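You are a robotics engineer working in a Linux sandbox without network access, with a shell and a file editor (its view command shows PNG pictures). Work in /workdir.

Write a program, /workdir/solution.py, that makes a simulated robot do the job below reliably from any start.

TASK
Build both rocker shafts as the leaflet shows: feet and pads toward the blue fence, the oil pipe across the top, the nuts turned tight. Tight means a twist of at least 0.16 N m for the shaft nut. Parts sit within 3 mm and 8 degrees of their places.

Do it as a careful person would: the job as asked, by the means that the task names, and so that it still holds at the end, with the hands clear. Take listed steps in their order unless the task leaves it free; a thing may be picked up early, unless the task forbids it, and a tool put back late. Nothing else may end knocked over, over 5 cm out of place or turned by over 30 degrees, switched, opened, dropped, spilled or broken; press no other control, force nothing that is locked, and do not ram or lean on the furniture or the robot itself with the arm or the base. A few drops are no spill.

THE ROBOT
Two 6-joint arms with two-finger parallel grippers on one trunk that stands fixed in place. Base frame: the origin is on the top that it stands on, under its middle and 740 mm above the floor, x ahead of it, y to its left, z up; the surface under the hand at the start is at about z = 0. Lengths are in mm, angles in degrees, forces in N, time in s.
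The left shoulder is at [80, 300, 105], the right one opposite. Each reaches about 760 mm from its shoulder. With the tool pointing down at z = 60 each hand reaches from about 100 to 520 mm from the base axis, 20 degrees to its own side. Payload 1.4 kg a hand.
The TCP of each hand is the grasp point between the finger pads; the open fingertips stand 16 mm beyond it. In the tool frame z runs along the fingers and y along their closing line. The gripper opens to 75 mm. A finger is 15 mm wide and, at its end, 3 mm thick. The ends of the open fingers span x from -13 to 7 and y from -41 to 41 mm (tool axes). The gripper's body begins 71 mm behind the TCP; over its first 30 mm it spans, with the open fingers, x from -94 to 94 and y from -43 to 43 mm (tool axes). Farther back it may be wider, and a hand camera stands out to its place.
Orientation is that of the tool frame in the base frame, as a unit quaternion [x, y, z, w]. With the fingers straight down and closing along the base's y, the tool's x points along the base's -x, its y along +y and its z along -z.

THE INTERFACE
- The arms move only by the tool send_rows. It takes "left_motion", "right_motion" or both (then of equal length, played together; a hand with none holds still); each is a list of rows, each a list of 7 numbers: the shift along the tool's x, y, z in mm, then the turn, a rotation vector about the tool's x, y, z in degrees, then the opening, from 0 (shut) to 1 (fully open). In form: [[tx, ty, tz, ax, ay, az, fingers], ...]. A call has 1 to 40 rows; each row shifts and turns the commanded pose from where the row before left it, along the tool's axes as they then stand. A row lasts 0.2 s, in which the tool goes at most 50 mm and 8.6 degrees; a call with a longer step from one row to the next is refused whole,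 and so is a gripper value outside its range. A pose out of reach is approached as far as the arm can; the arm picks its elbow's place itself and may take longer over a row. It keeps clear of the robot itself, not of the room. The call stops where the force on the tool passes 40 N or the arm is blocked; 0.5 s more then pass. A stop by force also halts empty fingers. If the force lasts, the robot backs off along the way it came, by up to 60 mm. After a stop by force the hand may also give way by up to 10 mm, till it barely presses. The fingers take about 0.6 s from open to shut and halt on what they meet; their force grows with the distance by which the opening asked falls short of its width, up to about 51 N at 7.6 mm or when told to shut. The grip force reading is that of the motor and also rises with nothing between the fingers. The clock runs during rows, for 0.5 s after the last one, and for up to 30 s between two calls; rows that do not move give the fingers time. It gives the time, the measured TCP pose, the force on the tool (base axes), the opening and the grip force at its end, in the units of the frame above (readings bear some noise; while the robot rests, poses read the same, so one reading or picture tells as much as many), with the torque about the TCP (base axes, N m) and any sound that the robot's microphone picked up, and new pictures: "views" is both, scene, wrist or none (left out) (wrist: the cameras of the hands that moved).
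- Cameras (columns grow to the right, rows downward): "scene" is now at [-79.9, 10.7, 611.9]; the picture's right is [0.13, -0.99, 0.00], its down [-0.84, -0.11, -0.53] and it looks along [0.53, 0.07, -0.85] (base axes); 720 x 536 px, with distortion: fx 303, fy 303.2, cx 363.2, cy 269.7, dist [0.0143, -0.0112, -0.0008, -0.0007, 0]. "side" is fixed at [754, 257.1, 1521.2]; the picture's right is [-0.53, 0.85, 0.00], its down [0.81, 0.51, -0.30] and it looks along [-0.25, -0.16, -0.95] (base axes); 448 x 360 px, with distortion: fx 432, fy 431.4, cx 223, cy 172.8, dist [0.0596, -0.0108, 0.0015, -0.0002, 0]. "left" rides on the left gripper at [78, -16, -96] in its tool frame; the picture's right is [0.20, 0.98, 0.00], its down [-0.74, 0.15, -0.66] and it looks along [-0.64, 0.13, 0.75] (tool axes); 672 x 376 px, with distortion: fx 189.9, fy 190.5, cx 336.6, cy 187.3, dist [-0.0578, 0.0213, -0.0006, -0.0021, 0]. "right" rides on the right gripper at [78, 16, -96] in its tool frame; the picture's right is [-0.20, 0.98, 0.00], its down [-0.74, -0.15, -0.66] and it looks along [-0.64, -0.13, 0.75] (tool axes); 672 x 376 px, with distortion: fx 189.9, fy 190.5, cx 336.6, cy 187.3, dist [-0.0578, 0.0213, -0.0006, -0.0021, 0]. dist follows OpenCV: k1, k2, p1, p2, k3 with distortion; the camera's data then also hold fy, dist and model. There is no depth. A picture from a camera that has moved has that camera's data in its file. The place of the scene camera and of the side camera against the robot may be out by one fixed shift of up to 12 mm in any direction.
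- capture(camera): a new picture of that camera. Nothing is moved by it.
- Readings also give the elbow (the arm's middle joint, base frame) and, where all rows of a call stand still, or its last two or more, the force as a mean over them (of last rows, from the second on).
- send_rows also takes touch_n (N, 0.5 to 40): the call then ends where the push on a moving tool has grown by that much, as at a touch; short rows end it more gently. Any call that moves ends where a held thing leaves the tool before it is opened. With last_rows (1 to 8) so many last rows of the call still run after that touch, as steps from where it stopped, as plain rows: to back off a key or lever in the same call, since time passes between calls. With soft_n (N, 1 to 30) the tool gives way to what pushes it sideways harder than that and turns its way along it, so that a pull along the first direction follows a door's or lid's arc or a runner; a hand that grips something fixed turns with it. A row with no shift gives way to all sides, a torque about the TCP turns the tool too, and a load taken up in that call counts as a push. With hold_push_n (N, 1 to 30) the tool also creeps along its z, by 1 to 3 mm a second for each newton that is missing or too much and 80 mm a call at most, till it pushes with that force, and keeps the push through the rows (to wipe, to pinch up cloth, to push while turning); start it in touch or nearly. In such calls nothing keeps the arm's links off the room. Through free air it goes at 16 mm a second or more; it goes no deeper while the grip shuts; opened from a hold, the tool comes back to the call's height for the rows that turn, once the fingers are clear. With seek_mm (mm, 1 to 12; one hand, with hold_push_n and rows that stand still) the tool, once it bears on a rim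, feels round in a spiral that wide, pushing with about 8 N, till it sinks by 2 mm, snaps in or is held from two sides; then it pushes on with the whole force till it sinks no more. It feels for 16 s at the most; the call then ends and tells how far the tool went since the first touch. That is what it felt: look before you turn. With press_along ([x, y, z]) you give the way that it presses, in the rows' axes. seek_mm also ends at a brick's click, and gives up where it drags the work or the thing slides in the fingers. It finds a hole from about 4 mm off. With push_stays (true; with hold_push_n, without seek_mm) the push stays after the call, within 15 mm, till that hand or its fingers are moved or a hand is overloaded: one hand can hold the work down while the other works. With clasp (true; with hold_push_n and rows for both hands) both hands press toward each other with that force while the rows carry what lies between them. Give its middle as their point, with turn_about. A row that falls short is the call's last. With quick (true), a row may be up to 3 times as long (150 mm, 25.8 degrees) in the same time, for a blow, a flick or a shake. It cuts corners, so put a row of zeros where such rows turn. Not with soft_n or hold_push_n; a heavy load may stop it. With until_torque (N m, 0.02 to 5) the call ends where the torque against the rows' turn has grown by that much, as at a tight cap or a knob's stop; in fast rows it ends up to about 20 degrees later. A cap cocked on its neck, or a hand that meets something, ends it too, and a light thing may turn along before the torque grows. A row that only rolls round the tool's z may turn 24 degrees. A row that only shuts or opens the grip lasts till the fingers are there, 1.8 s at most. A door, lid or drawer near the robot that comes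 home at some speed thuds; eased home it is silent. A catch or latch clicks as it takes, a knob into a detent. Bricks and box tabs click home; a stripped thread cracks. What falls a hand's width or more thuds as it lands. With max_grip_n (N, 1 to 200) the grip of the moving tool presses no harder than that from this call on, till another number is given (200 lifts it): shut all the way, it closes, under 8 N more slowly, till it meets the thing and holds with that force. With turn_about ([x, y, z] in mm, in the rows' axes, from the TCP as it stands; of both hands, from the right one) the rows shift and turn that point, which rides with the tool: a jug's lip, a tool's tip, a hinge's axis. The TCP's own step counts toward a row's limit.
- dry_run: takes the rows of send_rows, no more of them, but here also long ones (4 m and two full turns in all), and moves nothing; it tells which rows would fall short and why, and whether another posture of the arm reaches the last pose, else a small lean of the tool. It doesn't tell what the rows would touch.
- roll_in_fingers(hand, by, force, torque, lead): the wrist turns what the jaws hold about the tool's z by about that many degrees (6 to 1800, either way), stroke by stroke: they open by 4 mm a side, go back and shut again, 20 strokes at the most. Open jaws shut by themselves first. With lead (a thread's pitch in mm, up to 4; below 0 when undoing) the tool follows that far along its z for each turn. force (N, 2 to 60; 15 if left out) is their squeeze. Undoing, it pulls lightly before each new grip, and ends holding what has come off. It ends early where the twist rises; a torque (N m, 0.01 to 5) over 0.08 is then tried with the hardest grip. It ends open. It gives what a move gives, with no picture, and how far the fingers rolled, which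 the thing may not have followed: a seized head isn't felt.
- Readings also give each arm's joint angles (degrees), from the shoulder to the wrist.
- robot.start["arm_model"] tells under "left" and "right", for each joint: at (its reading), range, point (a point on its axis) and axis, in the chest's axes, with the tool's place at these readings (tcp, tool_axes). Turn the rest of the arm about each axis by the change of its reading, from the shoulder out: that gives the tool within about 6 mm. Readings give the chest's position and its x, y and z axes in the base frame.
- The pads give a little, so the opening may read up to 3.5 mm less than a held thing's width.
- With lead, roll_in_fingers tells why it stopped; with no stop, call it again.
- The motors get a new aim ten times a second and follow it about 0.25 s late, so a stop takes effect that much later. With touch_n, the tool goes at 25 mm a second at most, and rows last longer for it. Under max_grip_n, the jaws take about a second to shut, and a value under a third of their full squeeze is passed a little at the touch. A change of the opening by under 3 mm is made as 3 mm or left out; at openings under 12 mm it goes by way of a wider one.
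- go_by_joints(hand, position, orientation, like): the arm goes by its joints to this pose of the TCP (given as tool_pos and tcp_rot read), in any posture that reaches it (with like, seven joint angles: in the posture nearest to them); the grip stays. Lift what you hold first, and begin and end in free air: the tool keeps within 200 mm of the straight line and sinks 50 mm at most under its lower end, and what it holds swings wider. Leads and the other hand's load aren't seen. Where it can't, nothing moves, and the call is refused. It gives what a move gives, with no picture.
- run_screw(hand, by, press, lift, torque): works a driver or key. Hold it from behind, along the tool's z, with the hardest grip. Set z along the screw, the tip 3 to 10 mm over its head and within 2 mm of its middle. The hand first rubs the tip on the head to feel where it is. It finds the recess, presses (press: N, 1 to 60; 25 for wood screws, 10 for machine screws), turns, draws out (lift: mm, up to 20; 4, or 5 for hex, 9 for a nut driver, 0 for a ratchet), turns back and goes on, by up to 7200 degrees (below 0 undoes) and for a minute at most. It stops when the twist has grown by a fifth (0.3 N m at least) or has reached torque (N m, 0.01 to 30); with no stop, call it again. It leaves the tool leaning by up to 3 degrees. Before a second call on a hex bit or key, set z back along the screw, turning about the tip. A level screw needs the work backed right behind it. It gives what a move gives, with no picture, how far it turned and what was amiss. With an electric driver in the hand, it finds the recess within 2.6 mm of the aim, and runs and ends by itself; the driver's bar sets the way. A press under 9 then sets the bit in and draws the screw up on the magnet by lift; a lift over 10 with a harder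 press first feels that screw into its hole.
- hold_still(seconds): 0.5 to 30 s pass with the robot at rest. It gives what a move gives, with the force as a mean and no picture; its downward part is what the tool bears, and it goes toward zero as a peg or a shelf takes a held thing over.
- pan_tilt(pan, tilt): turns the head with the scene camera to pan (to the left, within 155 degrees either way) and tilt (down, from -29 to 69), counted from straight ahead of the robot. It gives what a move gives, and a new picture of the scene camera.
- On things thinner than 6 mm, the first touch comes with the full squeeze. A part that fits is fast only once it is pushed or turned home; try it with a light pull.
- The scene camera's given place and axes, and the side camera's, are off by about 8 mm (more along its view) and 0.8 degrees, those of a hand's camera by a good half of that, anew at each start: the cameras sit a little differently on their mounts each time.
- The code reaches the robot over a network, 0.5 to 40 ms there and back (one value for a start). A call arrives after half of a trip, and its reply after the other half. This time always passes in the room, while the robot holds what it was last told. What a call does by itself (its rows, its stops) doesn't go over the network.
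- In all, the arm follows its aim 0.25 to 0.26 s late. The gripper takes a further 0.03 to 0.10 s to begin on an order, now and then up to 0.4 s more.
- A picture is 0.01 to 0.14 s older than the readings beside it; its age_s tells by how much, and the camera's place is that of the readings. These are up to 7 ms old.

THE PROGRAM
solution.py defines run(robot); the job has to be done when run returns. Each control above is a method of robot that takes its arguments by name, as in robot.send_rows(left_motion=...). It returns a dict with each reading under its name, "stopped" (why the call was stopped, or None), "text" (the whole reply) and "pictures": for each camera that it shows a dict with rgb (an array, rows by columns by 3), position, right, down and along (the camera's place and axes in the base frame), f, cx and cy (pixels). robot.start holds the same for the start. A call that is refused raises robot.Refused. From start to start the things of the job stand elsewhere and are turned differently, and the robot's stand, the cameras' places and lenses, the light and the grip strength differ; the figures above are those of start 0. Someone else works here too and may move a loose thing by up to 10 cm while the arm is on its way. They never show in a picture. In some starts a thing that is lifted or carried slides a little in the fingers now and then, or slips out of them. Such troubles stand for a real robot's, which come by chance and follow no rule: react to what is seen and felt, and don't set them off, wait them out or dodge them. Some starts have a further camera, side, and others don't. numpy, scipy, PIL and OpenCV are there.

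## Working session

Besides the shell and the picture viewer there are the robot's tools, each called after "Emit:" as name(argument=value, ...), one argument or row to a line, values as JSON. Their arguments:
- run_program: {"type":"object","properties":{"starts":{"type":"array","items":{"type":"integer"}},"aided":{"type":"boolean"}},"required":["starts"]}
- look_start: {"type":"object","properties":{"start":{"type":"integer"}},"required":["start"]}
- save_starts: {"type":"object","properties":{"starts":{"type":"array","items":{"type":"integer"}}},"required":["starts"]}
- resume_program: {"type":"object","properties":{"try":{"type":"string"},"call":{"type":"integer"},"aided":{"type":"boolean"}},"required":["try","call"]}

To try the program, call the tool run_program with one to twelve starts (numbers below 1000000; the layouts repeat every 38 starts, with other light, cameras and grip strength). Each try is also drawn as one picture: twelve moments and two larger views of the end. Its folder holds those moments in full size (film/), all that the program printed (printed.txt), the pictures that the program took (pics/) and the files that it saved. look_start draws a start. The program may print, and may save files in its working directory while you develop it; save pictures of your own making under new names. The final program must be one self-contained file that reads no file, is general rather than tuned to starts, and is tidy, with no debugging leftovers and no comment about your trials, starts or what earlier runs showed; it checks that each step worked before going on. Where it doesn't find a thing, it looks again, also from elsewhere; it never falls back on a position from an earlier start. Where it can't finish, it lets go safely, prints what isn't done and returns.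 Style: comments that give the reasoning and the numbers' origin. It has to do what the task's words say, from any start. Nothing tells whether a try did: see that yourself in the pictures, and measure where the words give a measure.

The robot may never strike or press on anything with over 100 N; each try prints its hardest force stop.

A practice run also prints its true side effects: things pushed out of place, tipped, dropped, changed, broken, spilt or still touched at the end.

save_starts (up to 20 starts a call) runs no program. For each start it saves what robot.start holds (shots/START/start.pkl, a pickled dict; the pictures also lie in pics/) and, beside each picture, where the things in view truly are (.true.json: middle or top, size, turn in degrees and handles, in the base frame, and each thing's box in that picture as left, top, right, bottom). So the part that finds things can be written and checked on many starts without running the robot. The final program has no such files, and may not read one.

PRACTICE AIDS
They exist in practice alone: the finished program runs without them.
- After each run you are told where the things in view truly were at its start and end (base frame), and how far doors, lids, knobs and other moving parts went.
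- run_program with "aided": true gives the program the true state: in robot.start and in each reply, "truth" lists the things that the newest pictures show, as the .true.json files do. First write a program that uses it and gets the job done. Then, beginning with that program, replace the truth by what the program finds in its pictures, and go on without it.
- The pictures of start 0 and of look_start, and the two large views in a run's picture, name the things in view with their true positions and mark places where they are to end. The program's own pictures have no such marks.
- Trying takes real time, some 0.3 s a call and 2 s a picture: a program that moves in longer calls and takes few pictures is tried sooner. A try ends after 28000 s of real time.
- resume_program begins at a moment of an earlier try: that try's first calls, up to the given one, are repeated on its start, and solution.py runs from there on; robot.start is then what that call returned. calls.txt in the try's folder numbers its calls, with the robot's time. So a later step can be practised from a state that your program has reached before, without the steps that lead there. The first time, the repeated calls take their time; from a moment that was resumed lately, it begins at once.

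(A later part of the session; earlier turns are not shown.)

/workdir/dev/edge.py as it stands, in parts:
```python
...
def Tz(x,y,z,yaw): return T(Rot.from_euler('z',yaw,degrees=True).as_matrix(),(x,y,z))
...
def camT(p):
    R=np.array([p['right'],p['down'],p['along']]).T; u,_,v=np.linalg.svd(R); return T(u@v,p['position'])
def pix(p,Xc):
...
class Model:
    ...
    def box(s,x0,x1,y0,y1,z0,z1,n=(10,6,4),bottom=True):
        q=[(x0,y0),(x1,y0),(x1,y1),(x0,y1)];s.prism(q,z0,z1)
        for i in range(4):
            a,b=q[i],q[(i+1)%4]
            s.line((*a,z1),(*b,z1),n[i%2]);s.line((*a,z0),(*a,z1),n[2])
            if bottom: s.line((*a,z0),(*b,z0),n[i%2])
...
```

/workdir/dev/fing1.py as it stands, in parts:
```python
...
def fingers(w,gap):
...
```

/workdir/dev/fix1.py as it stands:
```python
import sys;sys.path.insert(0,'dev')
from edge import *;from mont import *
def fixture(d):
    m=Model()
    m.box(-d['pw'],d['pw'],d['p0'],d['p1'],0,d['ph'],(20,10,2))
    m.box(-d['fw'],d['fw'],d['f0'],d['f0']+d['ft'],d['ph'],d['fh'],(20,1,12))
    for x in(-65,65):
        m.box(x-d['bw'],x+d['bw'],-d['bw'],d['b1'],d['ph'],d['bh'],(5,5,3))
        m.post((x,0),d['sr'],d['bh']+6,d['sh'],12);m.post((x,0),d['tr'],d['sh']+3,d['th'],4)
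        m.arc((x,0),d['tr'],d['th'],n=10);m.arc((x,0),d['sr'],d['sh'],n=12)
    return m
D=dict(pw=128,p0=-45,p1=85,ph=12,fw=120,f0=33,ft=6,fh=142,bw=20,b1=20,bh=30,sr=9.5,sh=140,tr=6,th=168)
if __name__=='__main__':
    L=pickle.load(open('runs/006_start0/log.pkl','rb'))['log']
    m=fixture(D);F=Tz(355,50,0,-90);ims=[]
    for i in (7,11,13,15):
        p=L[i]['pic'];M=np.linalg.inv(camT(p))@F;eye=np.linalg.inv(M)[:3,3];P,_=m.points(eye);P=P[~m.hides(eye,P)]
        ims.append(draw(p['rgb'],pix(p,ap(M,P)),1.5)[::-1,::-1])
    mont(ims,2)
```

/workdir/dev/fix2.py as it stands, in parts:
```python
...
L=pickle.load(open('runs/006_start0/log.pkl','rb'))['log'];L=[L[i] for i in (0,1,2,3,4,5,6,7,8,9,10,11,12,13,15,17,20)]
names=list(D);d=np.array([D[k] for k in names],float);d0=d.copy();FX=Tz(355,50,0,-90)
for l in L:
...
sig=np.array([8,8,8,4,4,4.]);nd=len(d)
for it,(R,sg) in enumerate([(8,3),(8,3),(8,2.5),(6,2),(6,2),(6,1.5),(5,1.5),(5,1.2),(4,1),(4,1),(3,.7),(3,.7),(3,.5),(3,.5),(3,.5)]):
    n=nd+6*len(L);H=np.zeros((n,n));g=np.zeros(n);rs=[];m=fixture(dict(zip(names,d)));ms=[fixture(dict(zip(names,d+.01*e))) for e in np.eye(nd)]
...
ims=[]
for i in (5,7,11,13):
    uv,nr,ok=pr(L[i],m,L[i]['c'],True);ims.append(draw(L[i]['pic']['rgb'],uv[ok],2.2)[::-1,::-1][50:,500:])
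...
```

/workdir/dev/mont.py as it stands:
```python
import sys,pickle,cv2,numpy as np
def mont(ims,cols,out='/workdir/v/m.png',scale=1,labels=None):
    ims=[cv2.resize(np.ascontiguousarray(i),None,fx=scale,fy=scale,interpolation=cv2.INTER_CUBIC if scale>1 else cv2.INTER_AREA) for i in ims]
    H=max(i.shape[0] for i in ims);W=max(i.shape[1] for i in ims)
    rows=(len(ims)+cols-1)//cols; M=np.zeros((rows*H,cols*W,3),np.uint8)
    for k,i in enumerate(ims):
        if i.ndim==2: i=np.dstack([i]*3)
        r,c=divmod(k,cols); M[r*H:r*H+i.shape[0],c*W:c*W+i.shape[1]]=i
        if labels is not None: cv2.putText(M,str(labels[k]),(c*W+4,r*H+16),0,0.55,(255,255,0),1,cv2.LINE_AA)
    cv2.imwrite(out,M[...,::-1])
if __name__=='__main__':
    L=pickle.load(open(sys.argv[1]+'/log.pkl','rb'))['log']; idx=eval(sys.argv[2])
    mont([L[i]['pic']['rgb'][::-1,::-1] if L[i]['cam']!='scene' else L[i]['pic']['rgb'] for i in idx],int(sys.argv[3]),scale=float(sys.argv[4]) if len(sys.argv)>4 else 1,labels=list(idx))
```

View /workdir/v/m.png

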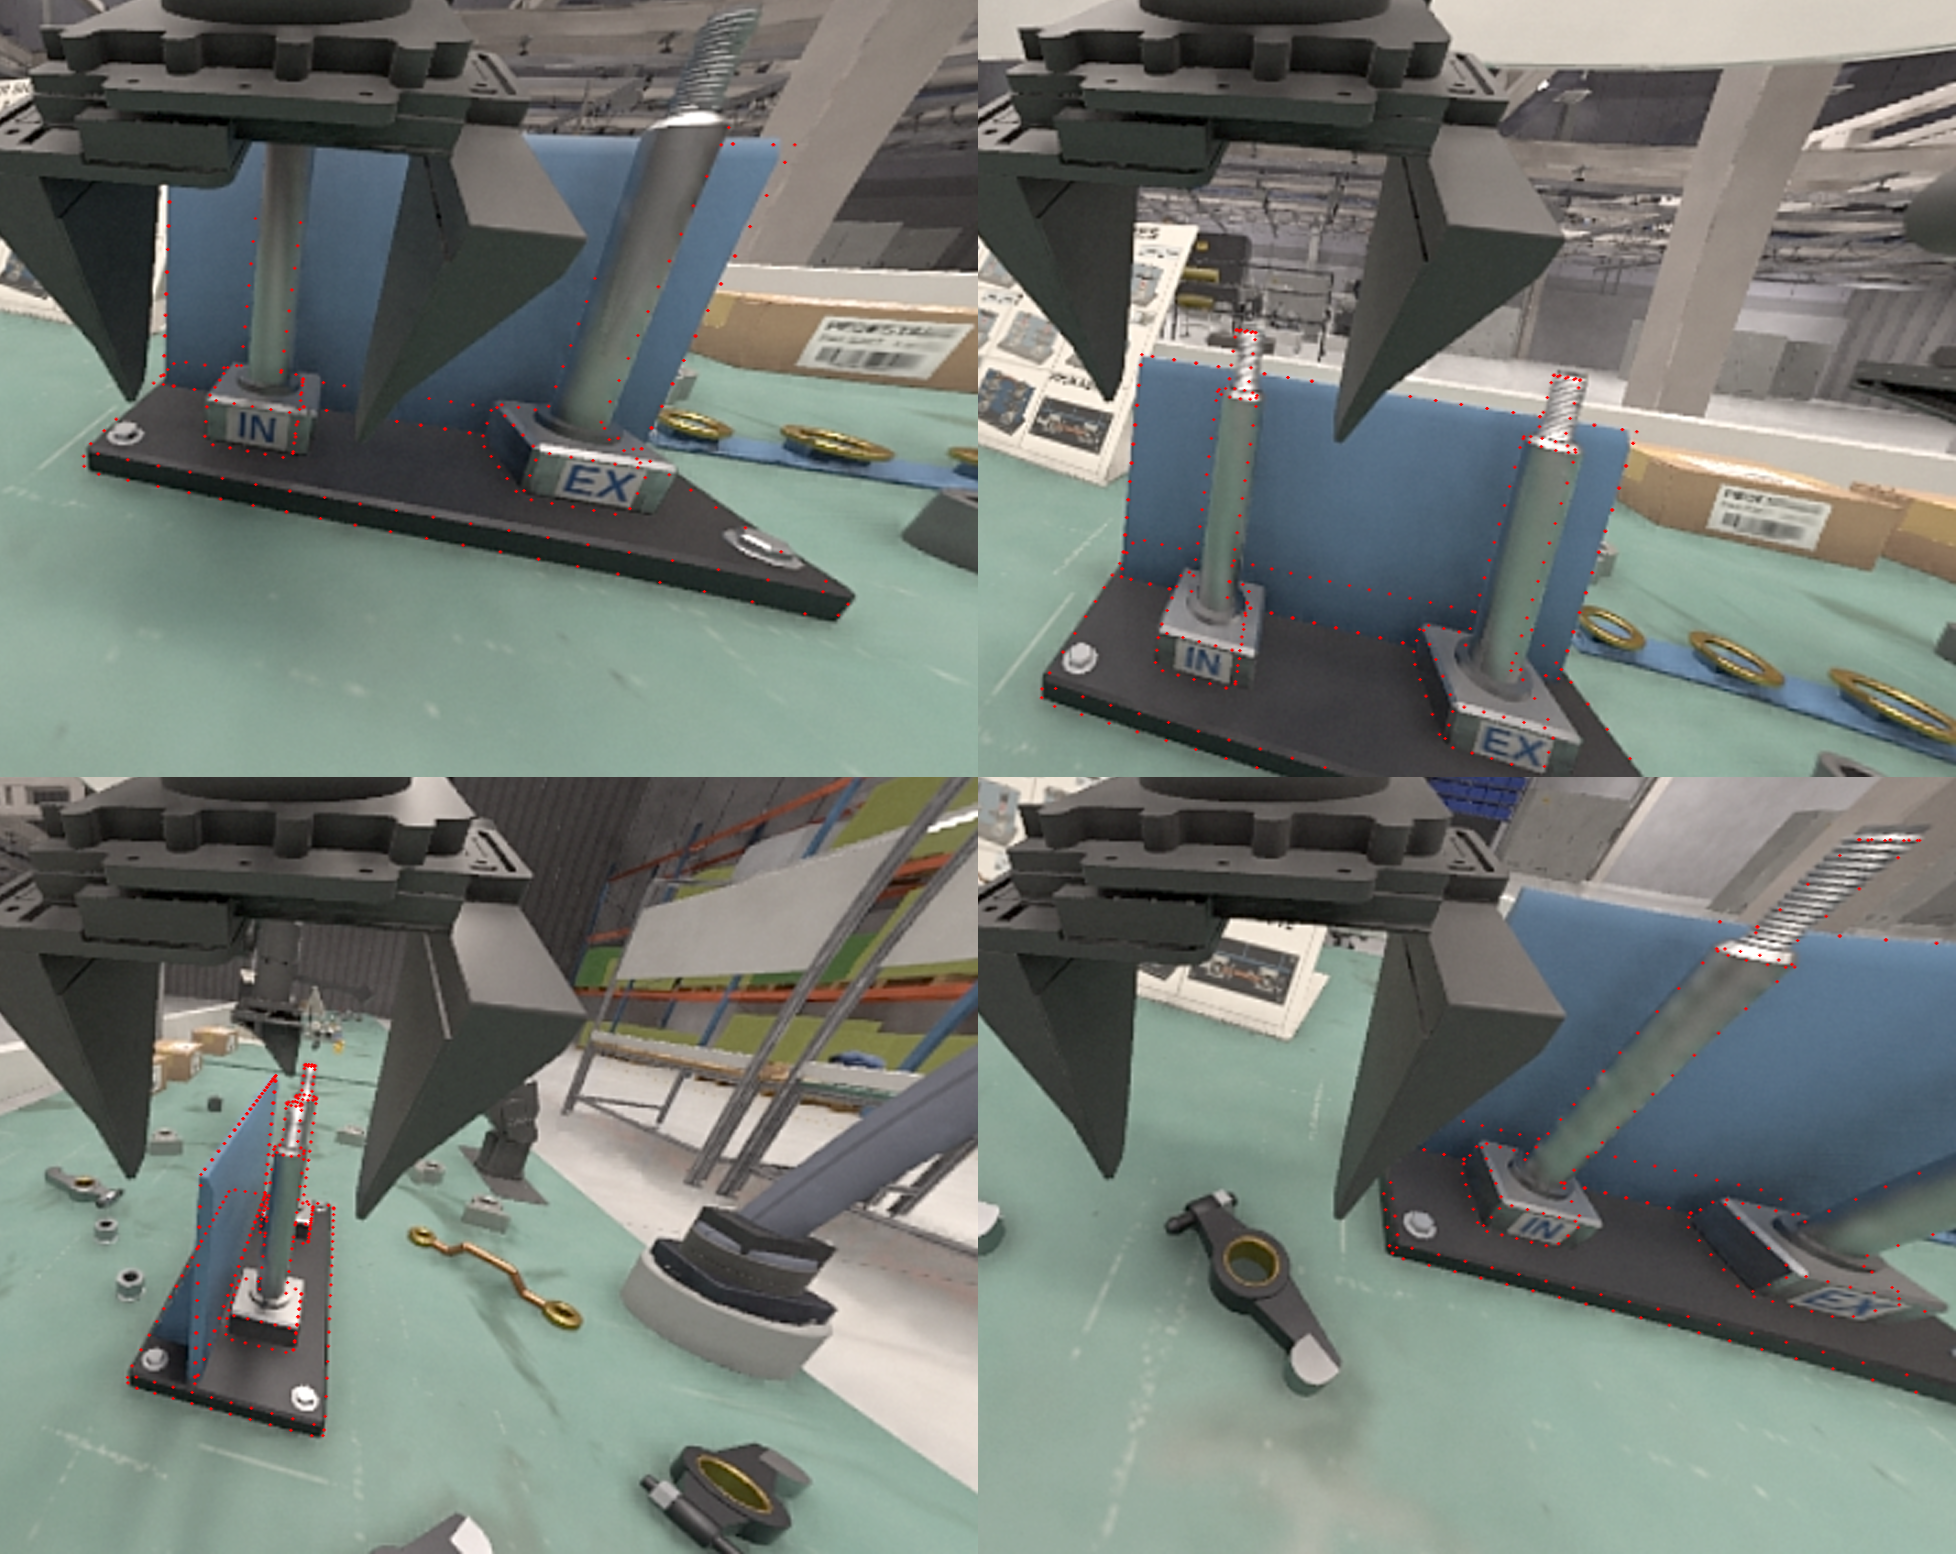

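```bash
cd /workdir; python3 - <<'E'
s=open('dev/fix1.py').read()
s=s.replace("m.box(-d['pw'],d['pw'],","m.box(d['px0'],d['px1'],").replace("m.box(-d['fw'],d['fw'],d['f0'],d['f0']+d['ft']","m.box(d['fx0'],d['fx1'],d['f0'],d['f0']+d['ft']").replace("-d['bw'],d['b1']","d['b0'],d['b1']")
s=s.replace("D=dict(pw=128,p0=-45,p1=85,ph=12,fw=120,f0=33,ft=6,fh=142,bw=20,b1=20,bh=30,sr=9.5,sh=140,tr=6,th=168)","D=dict(px0=-137,px1=121,p0=-42,p1=80,ph=10,fx0=-130,fx1=113,f0=36,ft=6,fh=147,bw=22,b0=-22,b1=22,bh=30,sr=9.5,sh=142,tr=6,th=171)")
open('dev/fix1.py','w').write(s)
s=open('dev/fix2.py').read()
s=s.replace("FX=Tz(355,50,0,-90)","FX=Tz(355,43,0,-90)").replace("for i in (5,7,11,13):","for i in (7,11):").replace("[(8,3),(8,3)","[(8,3),(8,3),(8,3),(8,3),(8,2.5)")
open('dev/fix2.py','w').write(s)
E
python3 dev/fix2.py
```

```text
{'px0': -134.15, 'px1': 124.14, 'p0': -43.23, 'p1': 75.5, 'ph': 9.73, 'fx0': -129.55, 'fx1': 116.19, 'f0': 34.17, 'ft': 1.2, 'fh': 148.2, 'bw': 23.71, 'b0': -21.1, 'b1': 25.29, 'bh': 31.37, 'sr': 9.22, 'sh': 143.4, 'tr': 4.41, 'th': 172.1}
[0.63 0.63 0.65 0.7  0.68 0.64 0.64 0.67 0.66 0.64 0.61 0.62 0.6  0.57
 0.64 0.62 0.62]
l [-2.9 -2.4 -4.9] [-2.3 -0.9 -1. ]
l [-1.5 -2.1 -4.9] [-2.6 -1.  -0.8]
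l [-2.3 -2.2 -4.8] [-2.2 -1.5 -0.4]
l [-0.3 -1.8 -3.5] [-2.3 -0.2 -0.3]
l [-0.3 -1.4 -2.8] [-1.9 -0.  -0.3]
l [-1.8 -2.5 -2.7] [-2.6  0.2 -0.8]
l [-0.1 -1.3 -4.2] [-2.4 -0.3 -0.7]
l [-0.2 -2.1 -4.3] [-2.2 -0.9 -0.7]
l [-4.7 -5.5 -6.2] [-1.   2.1 -1.7]
l [-8.3 -7.2 -8.7] [ 0.2  1.7 -1.8]
l [-9.6 -5.9 -4.5] [-0.4  2.  -2.2]
l [-9.9 -5.2 -3.9] [-0.1  2.1 -2. ]
l [-9.4 -3.9 -4. ] [-0.2  2.5 -2.2]
l [-4.4 -6.1 -1.9] [-2.3  1.7 -1.6]
r [-2.   3.4  0. ] [ 1.3 -1.3 -8. ]
r [-3.4  3.3 -0.3] [ 1.7 -1.3 -8.1]
l [-1.8  1.5 -5.8] [-2.1  2.2 -1.4]
```

View /workdir/v/m.png

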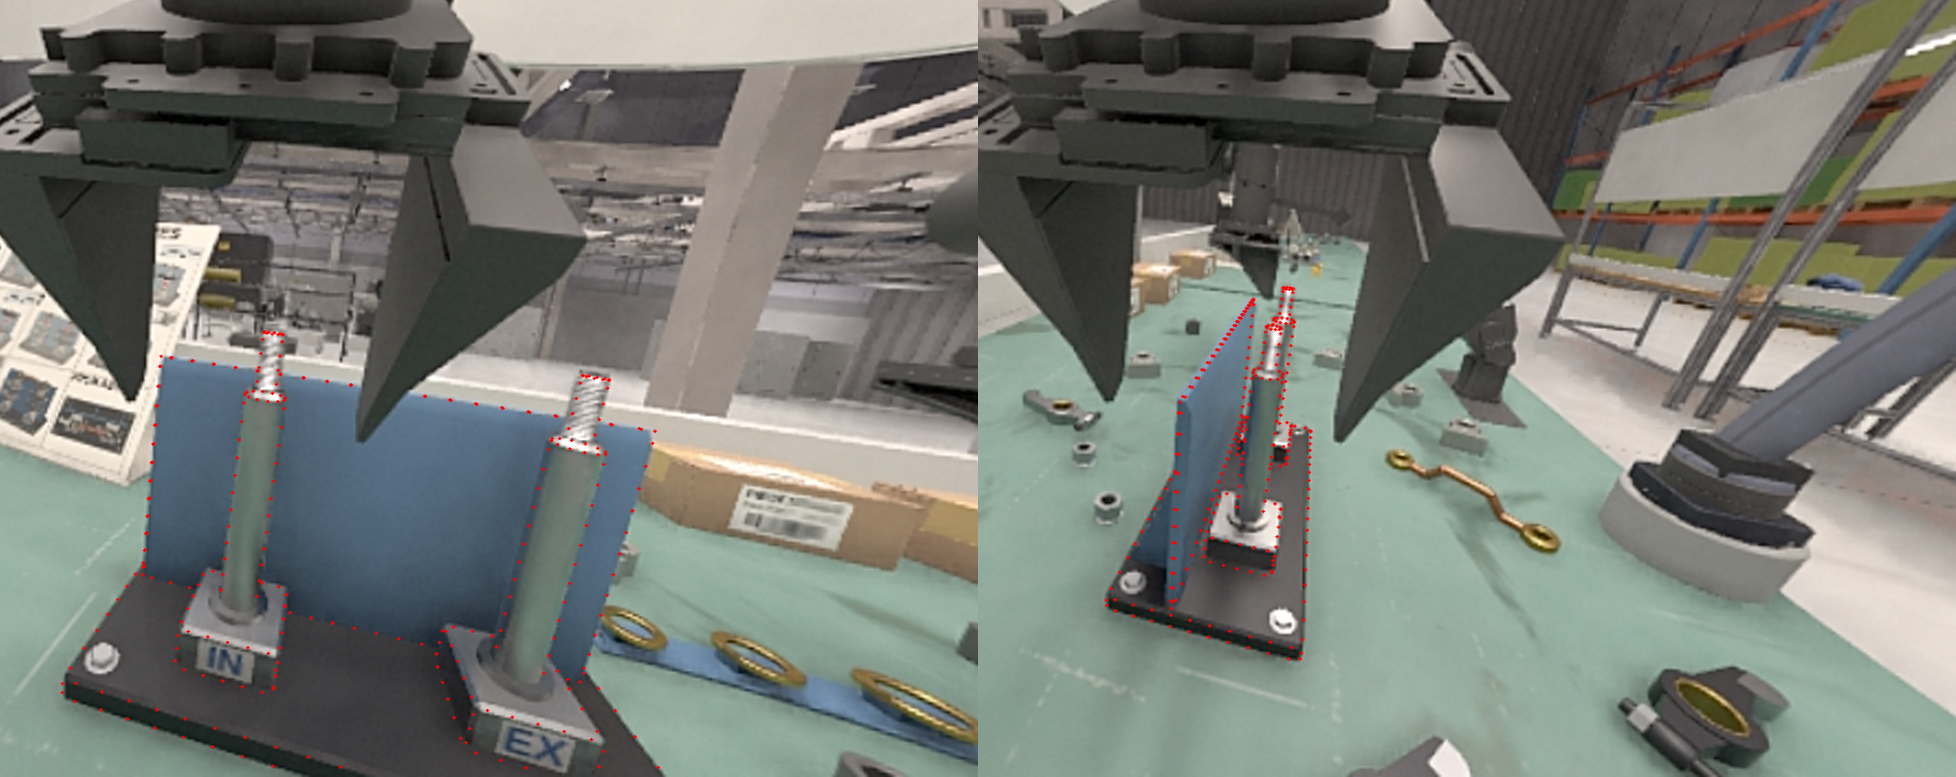

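```bash
cd /workdir
mkdir -p src; cat > src/a_geometry.py <<'E'
import cv2
import numpy as np
from scipy.spatial.transform import Rotation

# ----------------------------------------------------------------------------
# Geometry. Poses are 4 x 4 matrices; lengths are in mm and angles in degrees.
# ----------------------------------------------------------------------------
inv = np.linalg.inv
norm = np.linalg.norm


def pose(rot=None, at=(0, 0, 0)):
    rot = np.eye(3) if rot is None else np.asarray(rot)
    at = np.asarray(at, float)
    out = np.zeros(np.broadcast_shapes(rot.shape[:-2], at.shape[:-1]) + (4, 4))
    out[..., :3, :3], out[..., :3, 3], out[..., 3, 3] = rot, at, 1
    return out


def turn(axis, angle):
    """Rotation(s) about the axis 0, 1 or 2."""
    a = np.radians(angle)
    i, j = (axis + 1) % 3, (axis + 2) % 3
    out = np.zeros(np.shape(a) + (3, 3))
    out[..., axis, axis] = 1
    out[..., i, i] = out[..., j, j] = np.cos(a)
    out[..., j, i], out[..., i, j] = np.sin(a), -np.sin(a)
    return out


def flat(x, y, z=0.0, yaw=0.0):
    """The pose of something that lies level."""
    return pose(turn(2, yaw), np.stack(np.broadcast_arrays(x, y, z), -1))


def nudge(v):
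    """The pose of a shift v[:3] and a rotation vector v[3:]."""
    v = np.asarray(v, float)
    return pose(Rotation.from_rotvec(v[..., 3:], degrees=True).as_matrix(), v[..., :3])


def rotvec(rot):
    return Rotation.from_matrix(rot).as_rotvec(degrees=True)


def place(frame, points):
    """Points of a frame (or of a stack of frames) in the frame above it."""
    return points @ np.swapaxes(frame[..., :3, :3], -1, -2) + frame[..., None, :3, 3]


def shifted(frame, by):
    out = frame.copy()
    out[..., :3, 3] += by
    return out


def yaw_of(frame):
    return np.degrees(np.arctan2(frame[..., 1, 0] - frame[..., 0, 1],
                                 frame[..., 0, 0] + frame[..., 1, 1]))


def lean_of(frame):
    return np.degrees(np.arccos(np.clip(frame[..., 2, 2], -1, 1)))


def wrap(angle, period=360.0):
    return (angle + period / 2) % period - period / 2


def attitude(heading, pitch):
    """Fingers down, then swung toward the heading by pitch: the closing line stays level."""
    return turn(2, heading) @ turn(1, 180.0 - np.asarray(pitch))


def between(a, b, steps):
    """Poses on the straight way from a (left out) to b."""
    t = np.arange(1, steps + 1)[:, None] / steps
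    swing = Rotation.from_rotvec(t * rotvec(a[:3, :3].T @ b[:3, :3]), degrees=True)
    return pose(a[:3, :3] @ swing.as_matrix(), a[:3, 3] + t * (b[:3, 3] - a[:3, 3]))


# ----------------------------------------------------------------------------
# The arm's kinematics, with the lengths that robot.start["arm_model"] gives.
# Joints: base yaw, shoulder, elbow, wrist pitch, wrist yaw, roll; the same signs for both arms.
# ----------------------------------------------------------------------------
SIDE = {"left": 1, "right": -1}
BASE = {hand: np.array([60.0, 300.0 * side, 0.0]) for hand, side in SIDE.items()}
SHOULDER = (20.0, 105.0)            # out from the base axis, and up
UPPER_ARM, FOREARM, WRIST = 264.0, 252.2, 74.0
FOREARM_CRANK = 13.76               # the forearm's line against the elbow's reading
TCP_FROM_WRIST = np.array([44.5, 0.0, 165.8])   # the fingers stand off the roll axis
JOINT_LOW = np.array([-148.0, -88, 2, -88, -88, -118])
JOINT_HIGH = np.array([148.0, 118, 175, 88, 88, 118])


def links(hand, q):
    """The shoulder, elbow and wrist points and the tool's pose for joint angles q[..., 6]."""
    q = np.asarray(q, float)
    yaw = turn(2, q[..., 0])

    def along(angle, length):
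        return (yaw @ turn(1, angle))[..., 2] * length

    shoulder = BASE[hand] + yaw @ np.array([SHOULDER[0], 0, SHOULDER[1]])
    elbow = shoulder + along(q[..., 1], UPPER_ARM)
    wrist = elbow + along(q[..., 1] + q[..., 2] - FOREARM_CRANK, FOREARM)
    pitch = q[..., 1:4].sum(-1)
    pivot = wrist + along(pitch, WRIST)
    rot = yaw @ turn(1, pitch) @ turn(0, q[..., 4]) @ turn(2, q[..., 5])
    return shoulder, elbow, wrist, pivot, pose(rot, pivot + rot @ TCP_FROM_WRIST)


def forward(hand, q):
    return links(hand, q)[-1]


def inverse(hand, tool):
    """Joint angles for tool poses, and how many degrees they keep from the nearest limit."""
    rot = tool[..., :3, :3]
    pivot = tool[..., :3, 3] - rot @ TCP_FROM_WRIST - BASE[hand]
    yaw = np.degrees(np.arctan2(pivot[..., 1], pivot[..., 0]))
    local = turn(2, -yaw) @ rot
    pitch = np.degrees(np.arctan2(local[..., 0, 2], local[..., 2, 2])) % 360
    side = -np.degrees(np.arcsin(np.clip(local[..., 1, 2], -1, 1)))
    roll = np.degrees(np.arctan2(local[..., 1, 0], local[..., 1, 1]))
    radius = np.hypot(pivot[..., 0], pivot[..., 1])
    out = radius - SHOULDER[0] - WRIST * np.sin(np.radians(pitch))
    up = pivot[..., 2] - SHOULDER[1] - WRIST * np.cos(np.radians(pitch))
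    cosine = (out ** 2 + up ** 2 - UPPER_ARM ** 2 - FOREARM ** 2) / (2 * UPPER_ARM * FOREARM)
    bend = np.arccos(np.clip(cosine, -1, 1))
    lean = np.degrees(np.arctan2(out, up)
                      - np.arctan2(FOREARM * np.sin(bend), UPPER_ARM + FOREARM * np.cos(bend)))
    elbow = np.degrees(bend) + FOREARM_CRANK
    q = np.stack([yaw, lean, elbow, pitch - lean - elbow, side, roll], -1)
    margin = np.minimum(q - JOINT_LOW, JOINT_HIGH - q).min(-1)
    # A stretched elbow and a wrist over the base axis are singular, so they count as limits.
    return q, np.minimum(margin, np.minimum(np.degrees(bend) - 12, (radius - 50) / 4))


def gravity_levers(hand, q):
    """What gravity does at each joint, from rough link weights (kg mm, about the joint's axis)."""
    q = np.asarray(q, float)
    shoulder, elbow, wrist, pivot, tool = links(hand, q)
    yaw = turn(2, q[..., 0])
    across = yaw[..., 1]
    grip = pivot + tool[..., :3, :3] @ np.array([5.0, 0, 70])
    masses = [(1.4, (shoulder + elbow) / 2), (1.0, (elbow + wrist) / 2), (0.4, wrist),
              (0.4, pivot), (0.7, grip)]
    joints = [(shoulder, across, 0), (elbow, across, 1), (wrist, across, 3),
              (pivot, (yaw @ turn(1, q[..., 1:4].sum(-1)))[..., 0], 4), (pivot, tool[..., :3, 2], 4)]
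    out = [sum(m * (np.cross(at - point, [0, 0, -1]) * axis).sum(-1) for m, at in masses[first:])
           for point, axis, first in joints]
    return np.stack([0 * out[0]] + out, -1)
E
cat > dev/t_kin.py <<'E'
exec(open('src/a_geometry.py').read())
import pickle
for run in ('006','007'):
  L=pickle.load(open(f'runs/{run}_start0/log.pkl','rb'))['log']
  for l in L[::6]:
    h=l['cam']
    if h=='scene':continue
    r=l['read'];t=pose(Rotation.from_quat(r[h+'_tcp_rot']).as_matrix(),r[h+'_tool_pos']);q,m=inverse(h,t)
    j=np.array(r[h+'_joint angles']);s=SIDE[h];qq=np.array([-s*j[0],j[1],j[3],j[4],s*(90-j[5])*-1,-s*j[6]])
    print(h,(q-qq).round(2),abs(forward(h,q)-t).max().round(5),gravity_levers(h,q).round())
E
python3 dev/t_kin.py
```

```text
left [ 2.000e-02  1.500e-01 -1.400e-01 -5.000e-02 -2.819e+01  1.000e-02] 0.0 [  0. 553. 508.  43.   9.   0.]
left [  0.22   0.    -0.07  -0.2  -54.83   0.28] 0.0 [  0. 391. 557.  58.  18.   0.]
left [-0.11 -0.11  0.22 -0.21 55.45 -0.14] 0.0 [  0. 619. 496.  13. -20.  -0.]
left [ 0.03  0.1  -0.03 -0.12  0.4  -0.11] 0.0 [  0. 524. 484.  -1.   2.  -0.]
left [ 0.04  0.06  0.03 -0.13 -0.95 -0.  ] 0.0 [  0. 544. 479.  -3.   2.  -0.]
left [-0.05  0.06 -0.04 -0.09 -0.8  -0.08] 0.0 [  0. 837. 498.  -2.   3.  -0.]
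right [ 6.000e-02  2.000e-01 -2.800e-01  1.000e-01 -1.438e+01  1.000e-02] 0.0 [  0. 935. 516.  14.   4.   0.]
right [-0.01  0.09 -0.   -0.16  0.93  0.06] 0.0 [  0. 569. 480.  -3.  -1.   0.]
right [-0.09  0.06  0.01 -0.08 -0.71 -0.09] 0.0 [  0. 422. 522.  20.   0.  -0.]
```

```bash
cd /workdir; cat > src/b_shapes.py <<'E'


# ----------------------------------------------------------------------------
# Shapes: the edges that a camera can see of a thing, and the solids that hide edges.
# ----------------------------------------------------------------------------
def circle(x, y, radius, count=16):
    a = np.arange(count) * 2 * np.pi / count
    return np.c_[x + radius * np.cos(a), y + radius * np.sin(a)]


class Shape:
    def __init__(self):
        self.points, self.tangents = np.zeros((0, 3)), np.zeros((0, 3))
        self.rods, self.solids = [], []

    def add(self, points, tangents):
        self.points = np.vstack([self.points, points])
        self.tangents = np.vstack([self.tangents, np.broadcast_to(tangents, np.shape(points))])

    def line(self, a, b, count):
        a, b = np.array(a, float), np.array(b, float)
        self.add(a + (np.arange(count)[:, None] + 0.5) / count * (b - a), (b - a) / norm(b - a))

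    def arc(self, x, y, z, radius, count, start=0, end=360):
        a = np.radians(start + (np.arange(count) + 0.5) / count * (end - start))
        self.add(np.c_[x + radius * np.cos(a), y + radius * np.sin(a), z + 0 * a],
                 np.c_[-np.sin(a), np.cos(a), 0 * a])

    def rod(self, a, b, radius, count):
        """A round bar: its two outlines depend on where it is seen from."""
        self.rods.append((np.array(a, float), np.array(b, float), radius, count))

    def prism(self, outline, low, high):
        """An upright convex solid (outline counter-clockwise), kept as half spaces."""
        q = np.array(outline, float)
        side = np.roll(q, -1, 0) - q
        n = np.c_[side[:, 1], -side[:, 0]] / norm(side, axis=1)[:, None]
        self.solids.append(np.vstack([np.c_[n, 0 * n[:, 0], (n * q).sum(1)],
                                      [0, 0, 1, high], [0, 0, -1, -low]]))

    def box(self, x0, x1, y0, y1, z0, z1, counts):
        corners = [(x0, y0), (x1, y0), (x1, y1), (x0, y1)]
        self.prism(corners, z0, z1)
        for i, (a, b) in enumerate(zip(corners, corners[1:] + corners[:1])):
            self.line((*a, z1), (*b, z1), counts[i % 2])
            self.line((*a, z0), (*b, z0), counts[i % 2])
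            self.line((*a, z0), (*a, z1), counts[2])

    def edges(self, eye):
        points, tangents = [self.points], [self.tangents]
        for a, b, radius, count in self.rods:
            axis = (b - a) / norm(b - a)
            toward = eye - a - axis * ((eye - a) @ axis)
            near = min(radius / norm(toward), 1.0)
            toward /= norm(toward)
            middle = a + (np.arange(count)[:, None] + 0.5) / count * (b - a)
            for sign in (-1, 1):
                out = near * toward + sign * np.sqrt(1 - near ** 2) * np.cross(axis, toward)
                points.append(middle + radius * out)
                tangents.append(np.tile(axis, (count, 1)))
        return np.vstack(points), np.vstack(tangents)

    def hides(self, eye, points, shrink=0.4):
        """Which of the points lie behind one of the solids."""
        hidden = np.zeros(len(points), bool)
        for planes in self.solids:
            room = planes[:, 3] - shrink - planes[:, :3] @ eye
            rate = (points - eye) @ planes[:, :3].T
            t = room / np.where(np.abs(rate) < 1e-9, 1e-9, rate)
            enter = np.where(rate <= -1e-9, t, -np.inf).max(1)
            leave = np.where(rate > -1e-9, t, np.inf).min(1)
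            hidden |= (enter < leave) & (enter < 1) & (leave > 0)
        return hidden


# The fixture, measured from hand camera pictures. Its origin is on the bench midway between the
# shafts; x runs along the fence from the IN shaft to the EX shaft, y toward the fence.
SHAFT_X = (-65.0, 65.0)
PLATE = (-134.2, 124.1, -43.2, 75.5, 0.0, 9.7)
FENCE = (-129.5, 116.2, 31.0, 36.0, 9.7, 148.0)
BLOCK = (-23.7, 23.7, -21.1, 25.3, 9.7, 31.4)
SEAT_Z, SHOULDER_Z, STUD_TOP = 36.0, 143.4, 172.0
SHAFT_RADIUS, STUD_RADIUS = 9.2, 5.0


def fixture_shape():
    shape = Shape()
    shape.box(*PLATE, (20, 10, 1))
    x0, x1, y0, y1, z0, z1 = FENCE
    shape.prism([(x0, y0), (x1, y0), (x1, y1), (x0, y1)], z0, z1 - 4)
    shape.line((x0, y1 - 1, z1), (x1, y1 - 1, z1), 24)
    shape.line((x0, y0, z0), (x1, y0, z0), 16)
    for x in (x0, x1):
        for y in (y0, y1):
            shape.line((x, y, z0), (x, y, z1 - 8), 10)
    for x in SHAFT_X:
        shape.box(x + BLOCK[0], x + BLOCK[1], *BLOCK[2:], (5, 5, 3))
        shape.prism(circle(x, 0, SHAFT_RADIUS), SEAT_Z, SHOULDER_Z)
        shape.prism(circle(x, 0, STUD_RADIUS), SHOULDER_Z, STUD_TOP)
        shape.rod((x, 0, SEAT_Z + 3), (x, 0, SHOULDER_Z - 2), SHAFT_RADIUS, 16)
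        shape.rod((x, 0, SHOULDER_Z + 5), (x, 0, STUD_TOP - 2), STUD_RADIUS, 4)
    return shape


# A finger's outline in the tool frame, measured from the hand cameras: at each z its thickness
# (on the flat face toward the camera, at x = 5.7) and the x of its curved back.
FINGER_Z = np.array([16.0, 8, 0, -10, -25, -40])
FINGER_THICK = np.array([3.0, 4.44, 5.88, 7.52, 13.53, 19.78])
FINGER_BACK = np.array([-2.0, -12.19, -20.21, -28.7, -41.73, -54.52])
FINGER_FACE = 5.7


def finger_outline(side, gap):
    outer = np.c_[FINGER_FACE + 0 * FINGER_Z, side * (gap / 2 + FINGER_THICK), FINGER_Z]
    inner = np.c_[FINGER_BACK, side * (gap / 2 + 0.051 * (16 - FINGER_Z)), FINGER_Z]
    return outer, inner


def finger_shape(gap):
    shape = Shape()
    for side in (-1, 1):
        outer, inner = finger_outline(side, gap)
        shape.line((FINGER_FACE, side * gap / 2, 16), outer[0], 3)
        for i in range(5):
            shape.line(outer[i], outer[i + 1], 4)
            if i:
                shape.line(inner[i], inner[i + 1], 4)
    return shape
E
cat > src/c_vision.py <<'E'


# ----------------------------------------------------------------------------
# Pictures, and the fitting of shapes to their edges.
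# ----------------------------------------------------------------------------
class View:
    """A picture. frame is the camera's pose as read; mask marks where the robot is in the way."""

    def __init__(self, picture):
        self.rgb = np.ascontiguousarray(picture["rgb"])
        self.focal = np.array([picture["f"], picture.get("fy", picture["f"])], float)
        self.centre = np.array([picture["cx"], picture["cy"]], float)
        self.dist = np.array(picture.get("dist", np.zeros(5)), float)
        u, _, v = np.linalg.svd(np.array([picture[k] for k in ("right", "down", "along")]).T)
        self.frame = pose(u @ v, picture["position"])
        self.mask = np.ones(self.rgb.shape[:2], np.uint8)
        self.mask[2:-2, 2:-2] = 0
        # Logarithms make edges independent of the light's strength and colour. The channels are
        # brightness, red against green and blue against green; 25 damps the grain in the dark.
        log = np.log(cv2.GaussianBlur(self.rgb.astype(np.float32), (0, 0), 0.6) + 25)
        self.tones = np.dstack([log.mean(2), 2 * (log[..., 0] - log[..., 1]),
                                1.5 * (log[..., 2] - log[..., 1])])
        self.slants = {}

    def pixels(self, points):
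        """Where points of the camera's frame are in the picture."""
        depth = np.maximum(points[..., 2], 1e-3)
        x, y = points[..., 0] / depth, points[..., 1] / depth
        r = np.minimum(x * x + y * y, 6.0)
        k1, k2, p1, p2, k3 = self.dist
        gain = 1 + r * (k1 + r * (k2 + r * k3))
        bent = np.stack([x * gain + 2 * p1 * x * y + p2 * (r + 2 * x * x),
                         y * gain + p1 * (r + 2 * y * y) + 2 * p2 * x * y], -1)
        return np.clip(bent * self.focal + self.centre, -9000, 9000)

    def project(self, points):
        return self.pixels(place(inv(self.frame), points.reshape(-1, 3))).reshape(
            points.shape[:-1] + (2,))

    def on_level(self, pixels, z):
        """Where the rays through these pixels meet the height z."""
        matrix = np.array([[self.focal[0], 0, self.centre[0]],
                           [0, self.focal[1], self.centre[1]], [0, 0, 1]])
        plane = cv2.undistortPoints(np.array(pixels, float).reshape(-1, 1, 2), matrix, self.dist)
        rays = np.c_[plane.reshape(-1, 2), np.ones(len(plane))] @ self.frame[:3, :3].T
        eye = self.frame[:3, 3]
        return eye + rays * (z - eye[2]) / np.minimum(rays[:, 2:], -1e-3)

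    def shows(self, pixels):
        return sample(self.mask, pixels, cv2.INTER_NEAREST, 1) == 0

    def cover(self, points):
        """Mask the convex hull of points of the camera's frame."""
        points = points[points[:, 2] > 5]
        if len(points) > 2:
            hull = cv2.convexHull(np.round(self.pixels(points)).astype(np.int32))
            cv2.fillConvexPoly(self.mask, hull, 1)

    def cover_gripper(self, mount, gap):
        to_camera = inv(mount)
        for side in (-1, 1):
            outer, inner = finger_outline(side, gap)
            y = side * gap / 2
            rim = np.vstack([[(6, y + side * 28, -75), (6, y + side * 28, -52)], outer[::-1],
                             [(FINGER_FACE, y, 16)], inner, [(-90, y, -68), (0, y, -75)]])
            rim = np.round(self.pixels(place(to_camera, rim))).astype(np.int32)
            cv2.fillPoly(self.mask, [rim], 1)
            cv2.polylines(self.mask, [rim], True, 1, 3)
        self.cover(place(to_camera, np.array(
            [(x, y, z) for x in (-94, 8) for y in (-68, 68) for z in (-64, -125)], float)))

    def slant(self, blur):
        """The edges' direction as a doubled angle, of length near 1 on any clear edge."""
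        if blur not in self.slants:
            gx = cv2.Sobel(self.tones, -1, 1, 0, scale=1 / 8)
            gy = cv2.Sobel(self.tones, -1, 0, 1, scale=1 / 8)
            xx, yy, xy = (gx * gx).sum(2), (gy * gy).sum(2), (gx * gy).sum(2)
            field = np.dstack([xx - yy, 2 * xy]) / (xx + yy + 0.03 ** 2)[..., None]
            self.slants[blur] = cv2.GaussianBlur(field, (0, 0), blur)
        return self.slants[blur]

    def steps(self, pixels, normals, reach):
        """The three strongest edges along each normal: their offsets (px) and strengths."""
        s = np.arange(-reach - 1, reach + 1.01, 0.5)
        line = pixels[:, None] + s[:, None] * normals[:, None]
        beside = (normals[:, ::-1] * [-1, 1])[:, None]
        profile = sum(sample(self.tones, line + k * beside) for k in (-1, 0, 1)) / 3
        rise = norm(profile[:, 2:] - profile[:, :-2], axis=2)
        a, b, c = rise[:, :-2], rise[:, 1:-1], rise[:, 2:]
        peaks = np.where((b > a) & (b >= c), b, 0)
        offsets = s[2:-2] + 0.5 * np.clip(0.5 * (a - c) / np.minimum(a - 2 * b + c, -1e-6), -0.5, 0.5)
        best = np.argsort(-peaks, 1)[:, :3]
        return np.take_along_axis(offsets, best, 1), np.take_along_axis(peaks, best, 1)


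def sample(image, pixels, how=cv2.INTER_LINEAR, outside=0):
    """The image's values at pixels[..., 2]."""
    points = np.asarray(pixels, np.float32).reshape(-1, 2)
    rows = np.zeros((len(points) // 1024 + 1, 1024, 2), np.float32)   # remap wants a 2-D block
    rows.reshape(-1, 2)[:len(points)] = points
    values = cv2.remap(image, rows, None, how, borderValue=outside)
    return values.reshape((-1,) + image.shape[2:])[:len(points)].reshape(
        np.shape(pixels)[:-1] + image.shape[2:])


class Fit:
    """Fits a shape's pose in the camera's frame, frame_of(x), to the edges of a view.

    x has the prior mean 0 and the given covariance. blockers are (shape, pose) pairs, in the
    shape's own frame, that may hide its edges.
    """

    def __init__(self, view, shape, frame_of, covariance, blockers=()):
        self.view, self.shape, self.frame_of, self.blockers = view, shape, frame_of, blockers
        self.prior = np.diag(np.square(covariance)) if np.ndim(covariance) == 1 else covariance
        self.x = np.zeros(len(self.prior))
        self.support, self.count, self.information = 0.0, 0, 0 * self.prior

    def visible(self, x):
        """The edge points in sight, their pixels and their normals in the picture."""
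        frame = self.frame_of(x)
        eye = inv(frame)[:3, 3]
        points, tangents = self.shape.edges(eye)
        seen = place(frame, points)
        pixels = self.view.pixels(seen)
        keep = (seen[:, 2] > 15) & self.view.shows(pixels)
        points, tangents, pixels = points[keep], tangents[keep], pixels[keep]
        keep = ~self.shape.hides(eye, points)
        for other, where in self.blockers:
            back = inv(where)
            keep &= ~other.hides(place(back, eye[None])[0], place(back, points), -0.7)
        run = self.view.pixels(place(frame, points + 0.1 * tangents)) - pixels
        run /= norm(run, axis=1)[:, None] + 1e-12
        return points[keep], pixels[keep], (run[:, ::-1] * [-1, 1])[keep]

    def search(self, rounds=((4, 3000, 1.2), (2.5, 1500, 0.5), (1.5, 1000, 0.2))):
        """Try poses drawn from the prior on blurred edges, ever closer round the best."""
        draw = np.random.default_rng(0)
        root = np.linalg.cholesky(self.prior)
        for blur, count, spread in rounds:
            points, _, normals = self.visible(self.x)
            if len(points) < 8:
                break
            points, normals = points[::len(points) // 150 + 1], normals[::len(points) // 150 + 1]
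            doubled = np.c_[normals[:, 0] ** 2 - normals[:, 1] ** 2, 2 * normals.prod(1)]
            tries = self.x + spread * draw.normal(size=(count, len(self.x))) @ root.T
            tries[0] = self.x
            pixels = self.view.pixels(place(self.frame_of(tries), points))
            score = (sample(self.view.slant(blur), pixels) * doubled).sum(2).mean(1)
            self.x = tries[score.argmax()]
        return self

    def refine(self, widths=(3, 2.2, 1.6, 1.2, 0.9, 0.7, 0.6, 0.6)):
        """Gauss-Newton steps; each point is drawn to the edges within a shrinking width (px)."""
        pull = inv(self.prior)
        for width in widths:
            points, pixels, normals = self.visible(self.x)
            self.count = len(points)
            if self.count < 8:
                self.support = 0.0
                break
            offsets, strengths = self.view.steps(pixels, normals, np.ceil(2.5 * width + 1))
            shares = np.minimum(strengths, 0.3) ** 2 * np.exp(-0.5 * (offsets / (1.5 * width)) ** 2)
            total = shares.sum(1)
            miss = (shares * offsets).sum(1) / (total + 1e-9)
            trust = total / (total + 0.008)
            moved = self.view.pixels(place(self.frame_of(self.x + 0.01 * np.eye(len(self.x))), points))
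            slope = ((moved - pixels) * normals).sum(2).T / 0.01
            self.information = slope.T @ (slope * trust[:, None]) / width ** 2
            self.x = self.x + np.linalg.solve(self.information + pull,
                                              slope.T @ (trust * miss) / width ** 2 - pull @ self.x)
            self.support = trust.mean()
        return self


def nominal_mount(hand):
    """The hand camera's pose in the tool frame, as the readings have it."""
    s = -SIDE[hand]
    u, _, v = np.linalg.svd([[-0.2026 * s, -0.7388, -0.6427], [0.9793, -0.1527 * s, -0.133 * s],
                             [0, -0.6563, 0.7545]])
    return pose(u @ v, (78, 16.3 * s, -96.9))


def fit_mount(view, hand, gap):
    """Where the camera truly sits on the hand, from the outline of the open fingers."""
    nominal = nominal_mount(hand)
    fit = Fit(view, finger_shape(gap), lambda x: inv(nominal @ nudge(x)),
              [2.8, 2.8, 6, 0.25, 0.25, 0.25]).search().refine()
    return nominal @ nudge(fit.x), fit.support


def colour_classes(view):
    """Masks of the bench's green, the fence's blue and what is dark."""
    bright, red, blue = np.moveaxis(cv2.GaussianBlur(view.tones, (0, 0), 1.0), -1, 0)
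    greenish = (red < -0.2) & (blue < 0.05)
    level = [np.median(c[greenish]) if greenish.any() else 0 for c in (bright, red, blue)]
    is_blue = (blue - level[2] > 0.25) & (red - level[1] < 0.1)
    is_green = (np.abs(red - level[1]) < 0.2) & (np.abs(blue - level[2]) < 0.15)
    is_dark = (bright < level[0] - 0.35) & (red - level[1] > 0.2)
    return is_green, is_blue, is_dark


def find_fixture(view):
    """The fixture's level pose from a head camera picture, and how well its edges are met."""
    green, blue, dark = colour_classes(view)
    count, labels, stats, middles = cv2.connectedComponentsWithStats(blue.astype(np.uint8))
    # Probes: blue on the fence's face, dark on the plate before it, green round the plate.
    probes = [(blue, [(x, 31, z) for x in (-125, -110, -30, -10, 10, 30, 95, 111)
                      for z in (40, 70, 100, 125, 141)]),
              (dark, [(x, y, 10) for x in (-128, -105, -25, 0, 25, 105) for y in (-38, -15, 15)]),
              (green, [(x, -55, 0) for x in range(-130, 131, 26)]
               + [(x, y, 0) for x in (-148, 138) for y in (-40, -15, 10)]
               + [(x, 36, 165) for x in range(-120, 111, 30)])]
    best = (0.0, None)
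    for k in np.argsort(-stats[1:, cv2.CC_STAT_AREA])[:4] + 1:
        near = view.on_level([middles[k]], 80)[0]
        if stats[k, cv2.CC_STAT_AREA] < 150 or norm(near[:2]) > 1000:
            continue
        x, y, yaw = [g.ravel() for g in np.meshgrid(
            np.arange(-100, 101, 8.0), np.arange(-100, 101, 8.0), np.arange(-180, 1, 5.0))]
        frames = flat(near[0] + x, near[1] + y, 0, yaw)
        score = sum(sample(cv2.GaussianBlur(mask.astype(np.float32), (0, 0), 1.5),
                           view.project(place(frames, np.array(points, float)))).mean(1)
                    for mask, points in probes)
        if score.max() > best[0]:
            best = (score.max(), frames[score.argmax()])
    if best[0] < 1.5:
        return None, 0.0
    # Free: the fixture's x, y and yaw, and the camera's own error (8 mm, 0.8 degrees).
    fit = Fit(view, fixture_shape(), lambda x: inv(view.frame @ nudge(x[..., 3:])) @ best[1]
              @ flat(x[..., 0], x[..., 1], 0, x[..., 2]), [10, 10, 4, 5, 5, 9, 0.5, 0.5, 0.5])
    fit.search(((2, 3000, 0.7), (1.2, 2000, 0.3))).refine((1.5, 1.2, 1, 0.8, 0.7, 0.6, 0.6))
    view.frame = view.frame @ nudge(fit.x[3:])
    return best[1] @ flat(*fit.x[:2], 0, fit.x[2]), fit.support
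E
cat > dev/lib.py <<'E'
import glob,pickle,json,sys,time
for _f in sorted(glob.glob('/workdir/src/[a-y]_*.py')): exec(compile(open(_f).read(),_f,'exec'))
sys.path.insert(0,'/workdir/dev')
from mont import mont
from edge import draw
np.set_printoptions(suppress=True,linewidth=170,precision=2)
def start(s): return pickle.load(open(f'/workdir/shots/{s}/start.pkl','rb'))
ALLT=pickle.load(open('/workdir/dev/allt.pkl','rb'))
E
cat > dev/t_fix.py <<'E'
from lib import *
out={}
for s in range(38):
    st=start(s);v=View(st['pictures']['scene']);t=time.time();F,sup=find_fixture(v)
    w=[t for t in ALLT[s] if t['name']=='thrust washer'];W=flat(*np.mean([t['centre'][:2] for t in w],0),0,w[0]['yaw']);r=inv(W)@F
    ms=[round(fit_mount(View(st['pictures'][h]),h,st[h+'_finger_gap'])[1],2) for h in SIDE]
    print(s,F[:2,3].round(),round(yaw_of(F),1),round(sup,2),r[:2,3].round(),*ms,end=' | ' if s%2==0 else '\n');out[s]=F
print(time.time()-t);pickle.dump(out,open('dev/fixtures.pkl','wb'))
E
python3 dev/t_fix.py
```

```text
0 [350.  49.] -89.3 0.8 [-269. -100.] 0.89 0.88 | 1 [361.  52.] -90.3 0.79 [-272.  -89.] 0.89 0.89
2 [361.  95.] -90.5 0.74 [-265.  -89.] 0.89 0.9 | 3 [353. 151.] -89.1 0.74 [-271.  -97.] 0.77 0.89
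4 [365. 153.] -89.8 0.8 [-273.  -85.] 0.75 0.9 | 5 [370. 154.] -89.6 0.77 [-274.  -80.] 0.78 0.9
6 [359.  41.] -89.9 0.82 [-261.  -91.] 0.83 0.9 | 7 [306. 107.] -89.4 0.81 [-277.  -94.] 0.86 0.91
8 [374. 153.] -89.5 0.77 [-273.  -76.] 0.76 0.91 | 9 [359.  61.] -89.2 0.75 [-281.  -91.] 0.87 0.89
10 [302.   5.] -89.3 0.79 [-275.  -98.] 0.82 0.88 | 11 [432. 350.] -135.4 0.8 [-273.  -93.] 0.88 0.86
12 [362. 139.] -90.0 0.78 [-259.  -88.] 0.77 0.91 | 13 [382. 150.] -89.9 0.77 [-270.  -68.] 0.76 0.87
14 [351. 255.] -89.3 0.73 [-275.  -99.] 0.73 0.9 | 15 [323. 111.] -89.6 0.79 [-281.  -77.] 0.86 0.91
16 [352.  43.] -90.0 0.77 [-263.  -98.] 0.88 0.91 | 17 [371. 151.] -134.0 0.76 [-289.  -94.] 0.78 0.87
18 [361.  61.] -89.3 0.78 [-281.  -89.] 0.87 0.9 | 19 [406. 165.] -136.2 0.41 [-224.  -80.] 0.75 0.9
20 [357.  53.] -89.9 0.8 [-273.  -93.] 0.91 0.88 | 21 [360.  55.] -89.5 0.78 [-275.  -90.] 0.86 0.89
22 [362. 107.] -89.5 0.78 [-277.  -88.] 0.9 0.89 | 23 [ 370. -145.] -89.4 0.79 [-275.  -80.] 0.91 0.76
24 [353. 145.] -89.2 0.8 [-265.  -97.] 0.77 0.89 | 25 [364.  43.] -90.6 0.78 [-263.  -86.] 0.87 0.89
26 [311. 101.] -89.9 0.8 [-271.  -89.] 0.89 0.86 | 27 [354.  55.] -89.2 0.76 [-275.  -96.] 0.89 0.9
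28 [359. 117.] -89.5 0.81 [-287.  -91.] 0.84 0.82 | 29 [ 367. -248.] -89.7 0.8 [-272.  -83.] 0.91 0.88
30 [357. -47.] -89.9 0.76 [-273.  -93.] 0.87 0.88 | 31 [348. 153.] -89.2 0.79 [-273. -102.] 0.72 0.9
32 [367.  54.] -89.9 0.79 [-274.  -83.] 0.89 0.91 | 33 [369.  14.] -89.6 0.75 [-284.  -81.] 0.9 0.9
34 [351.  54.] -90.0 0.78 [-274.  -99.] 0.9 0.88 | 35 [360. -12.] -90.1 0.76 [-258.  -90.] 0.86 0.9
36 [363.  -5.] -90.4 0.78 [-265.  -87.] 0.88 0.89 | 37 [359. 249.] -89.0 0.78 [-269.  -91.] 0.78 0.9
0.9404921531677246
```

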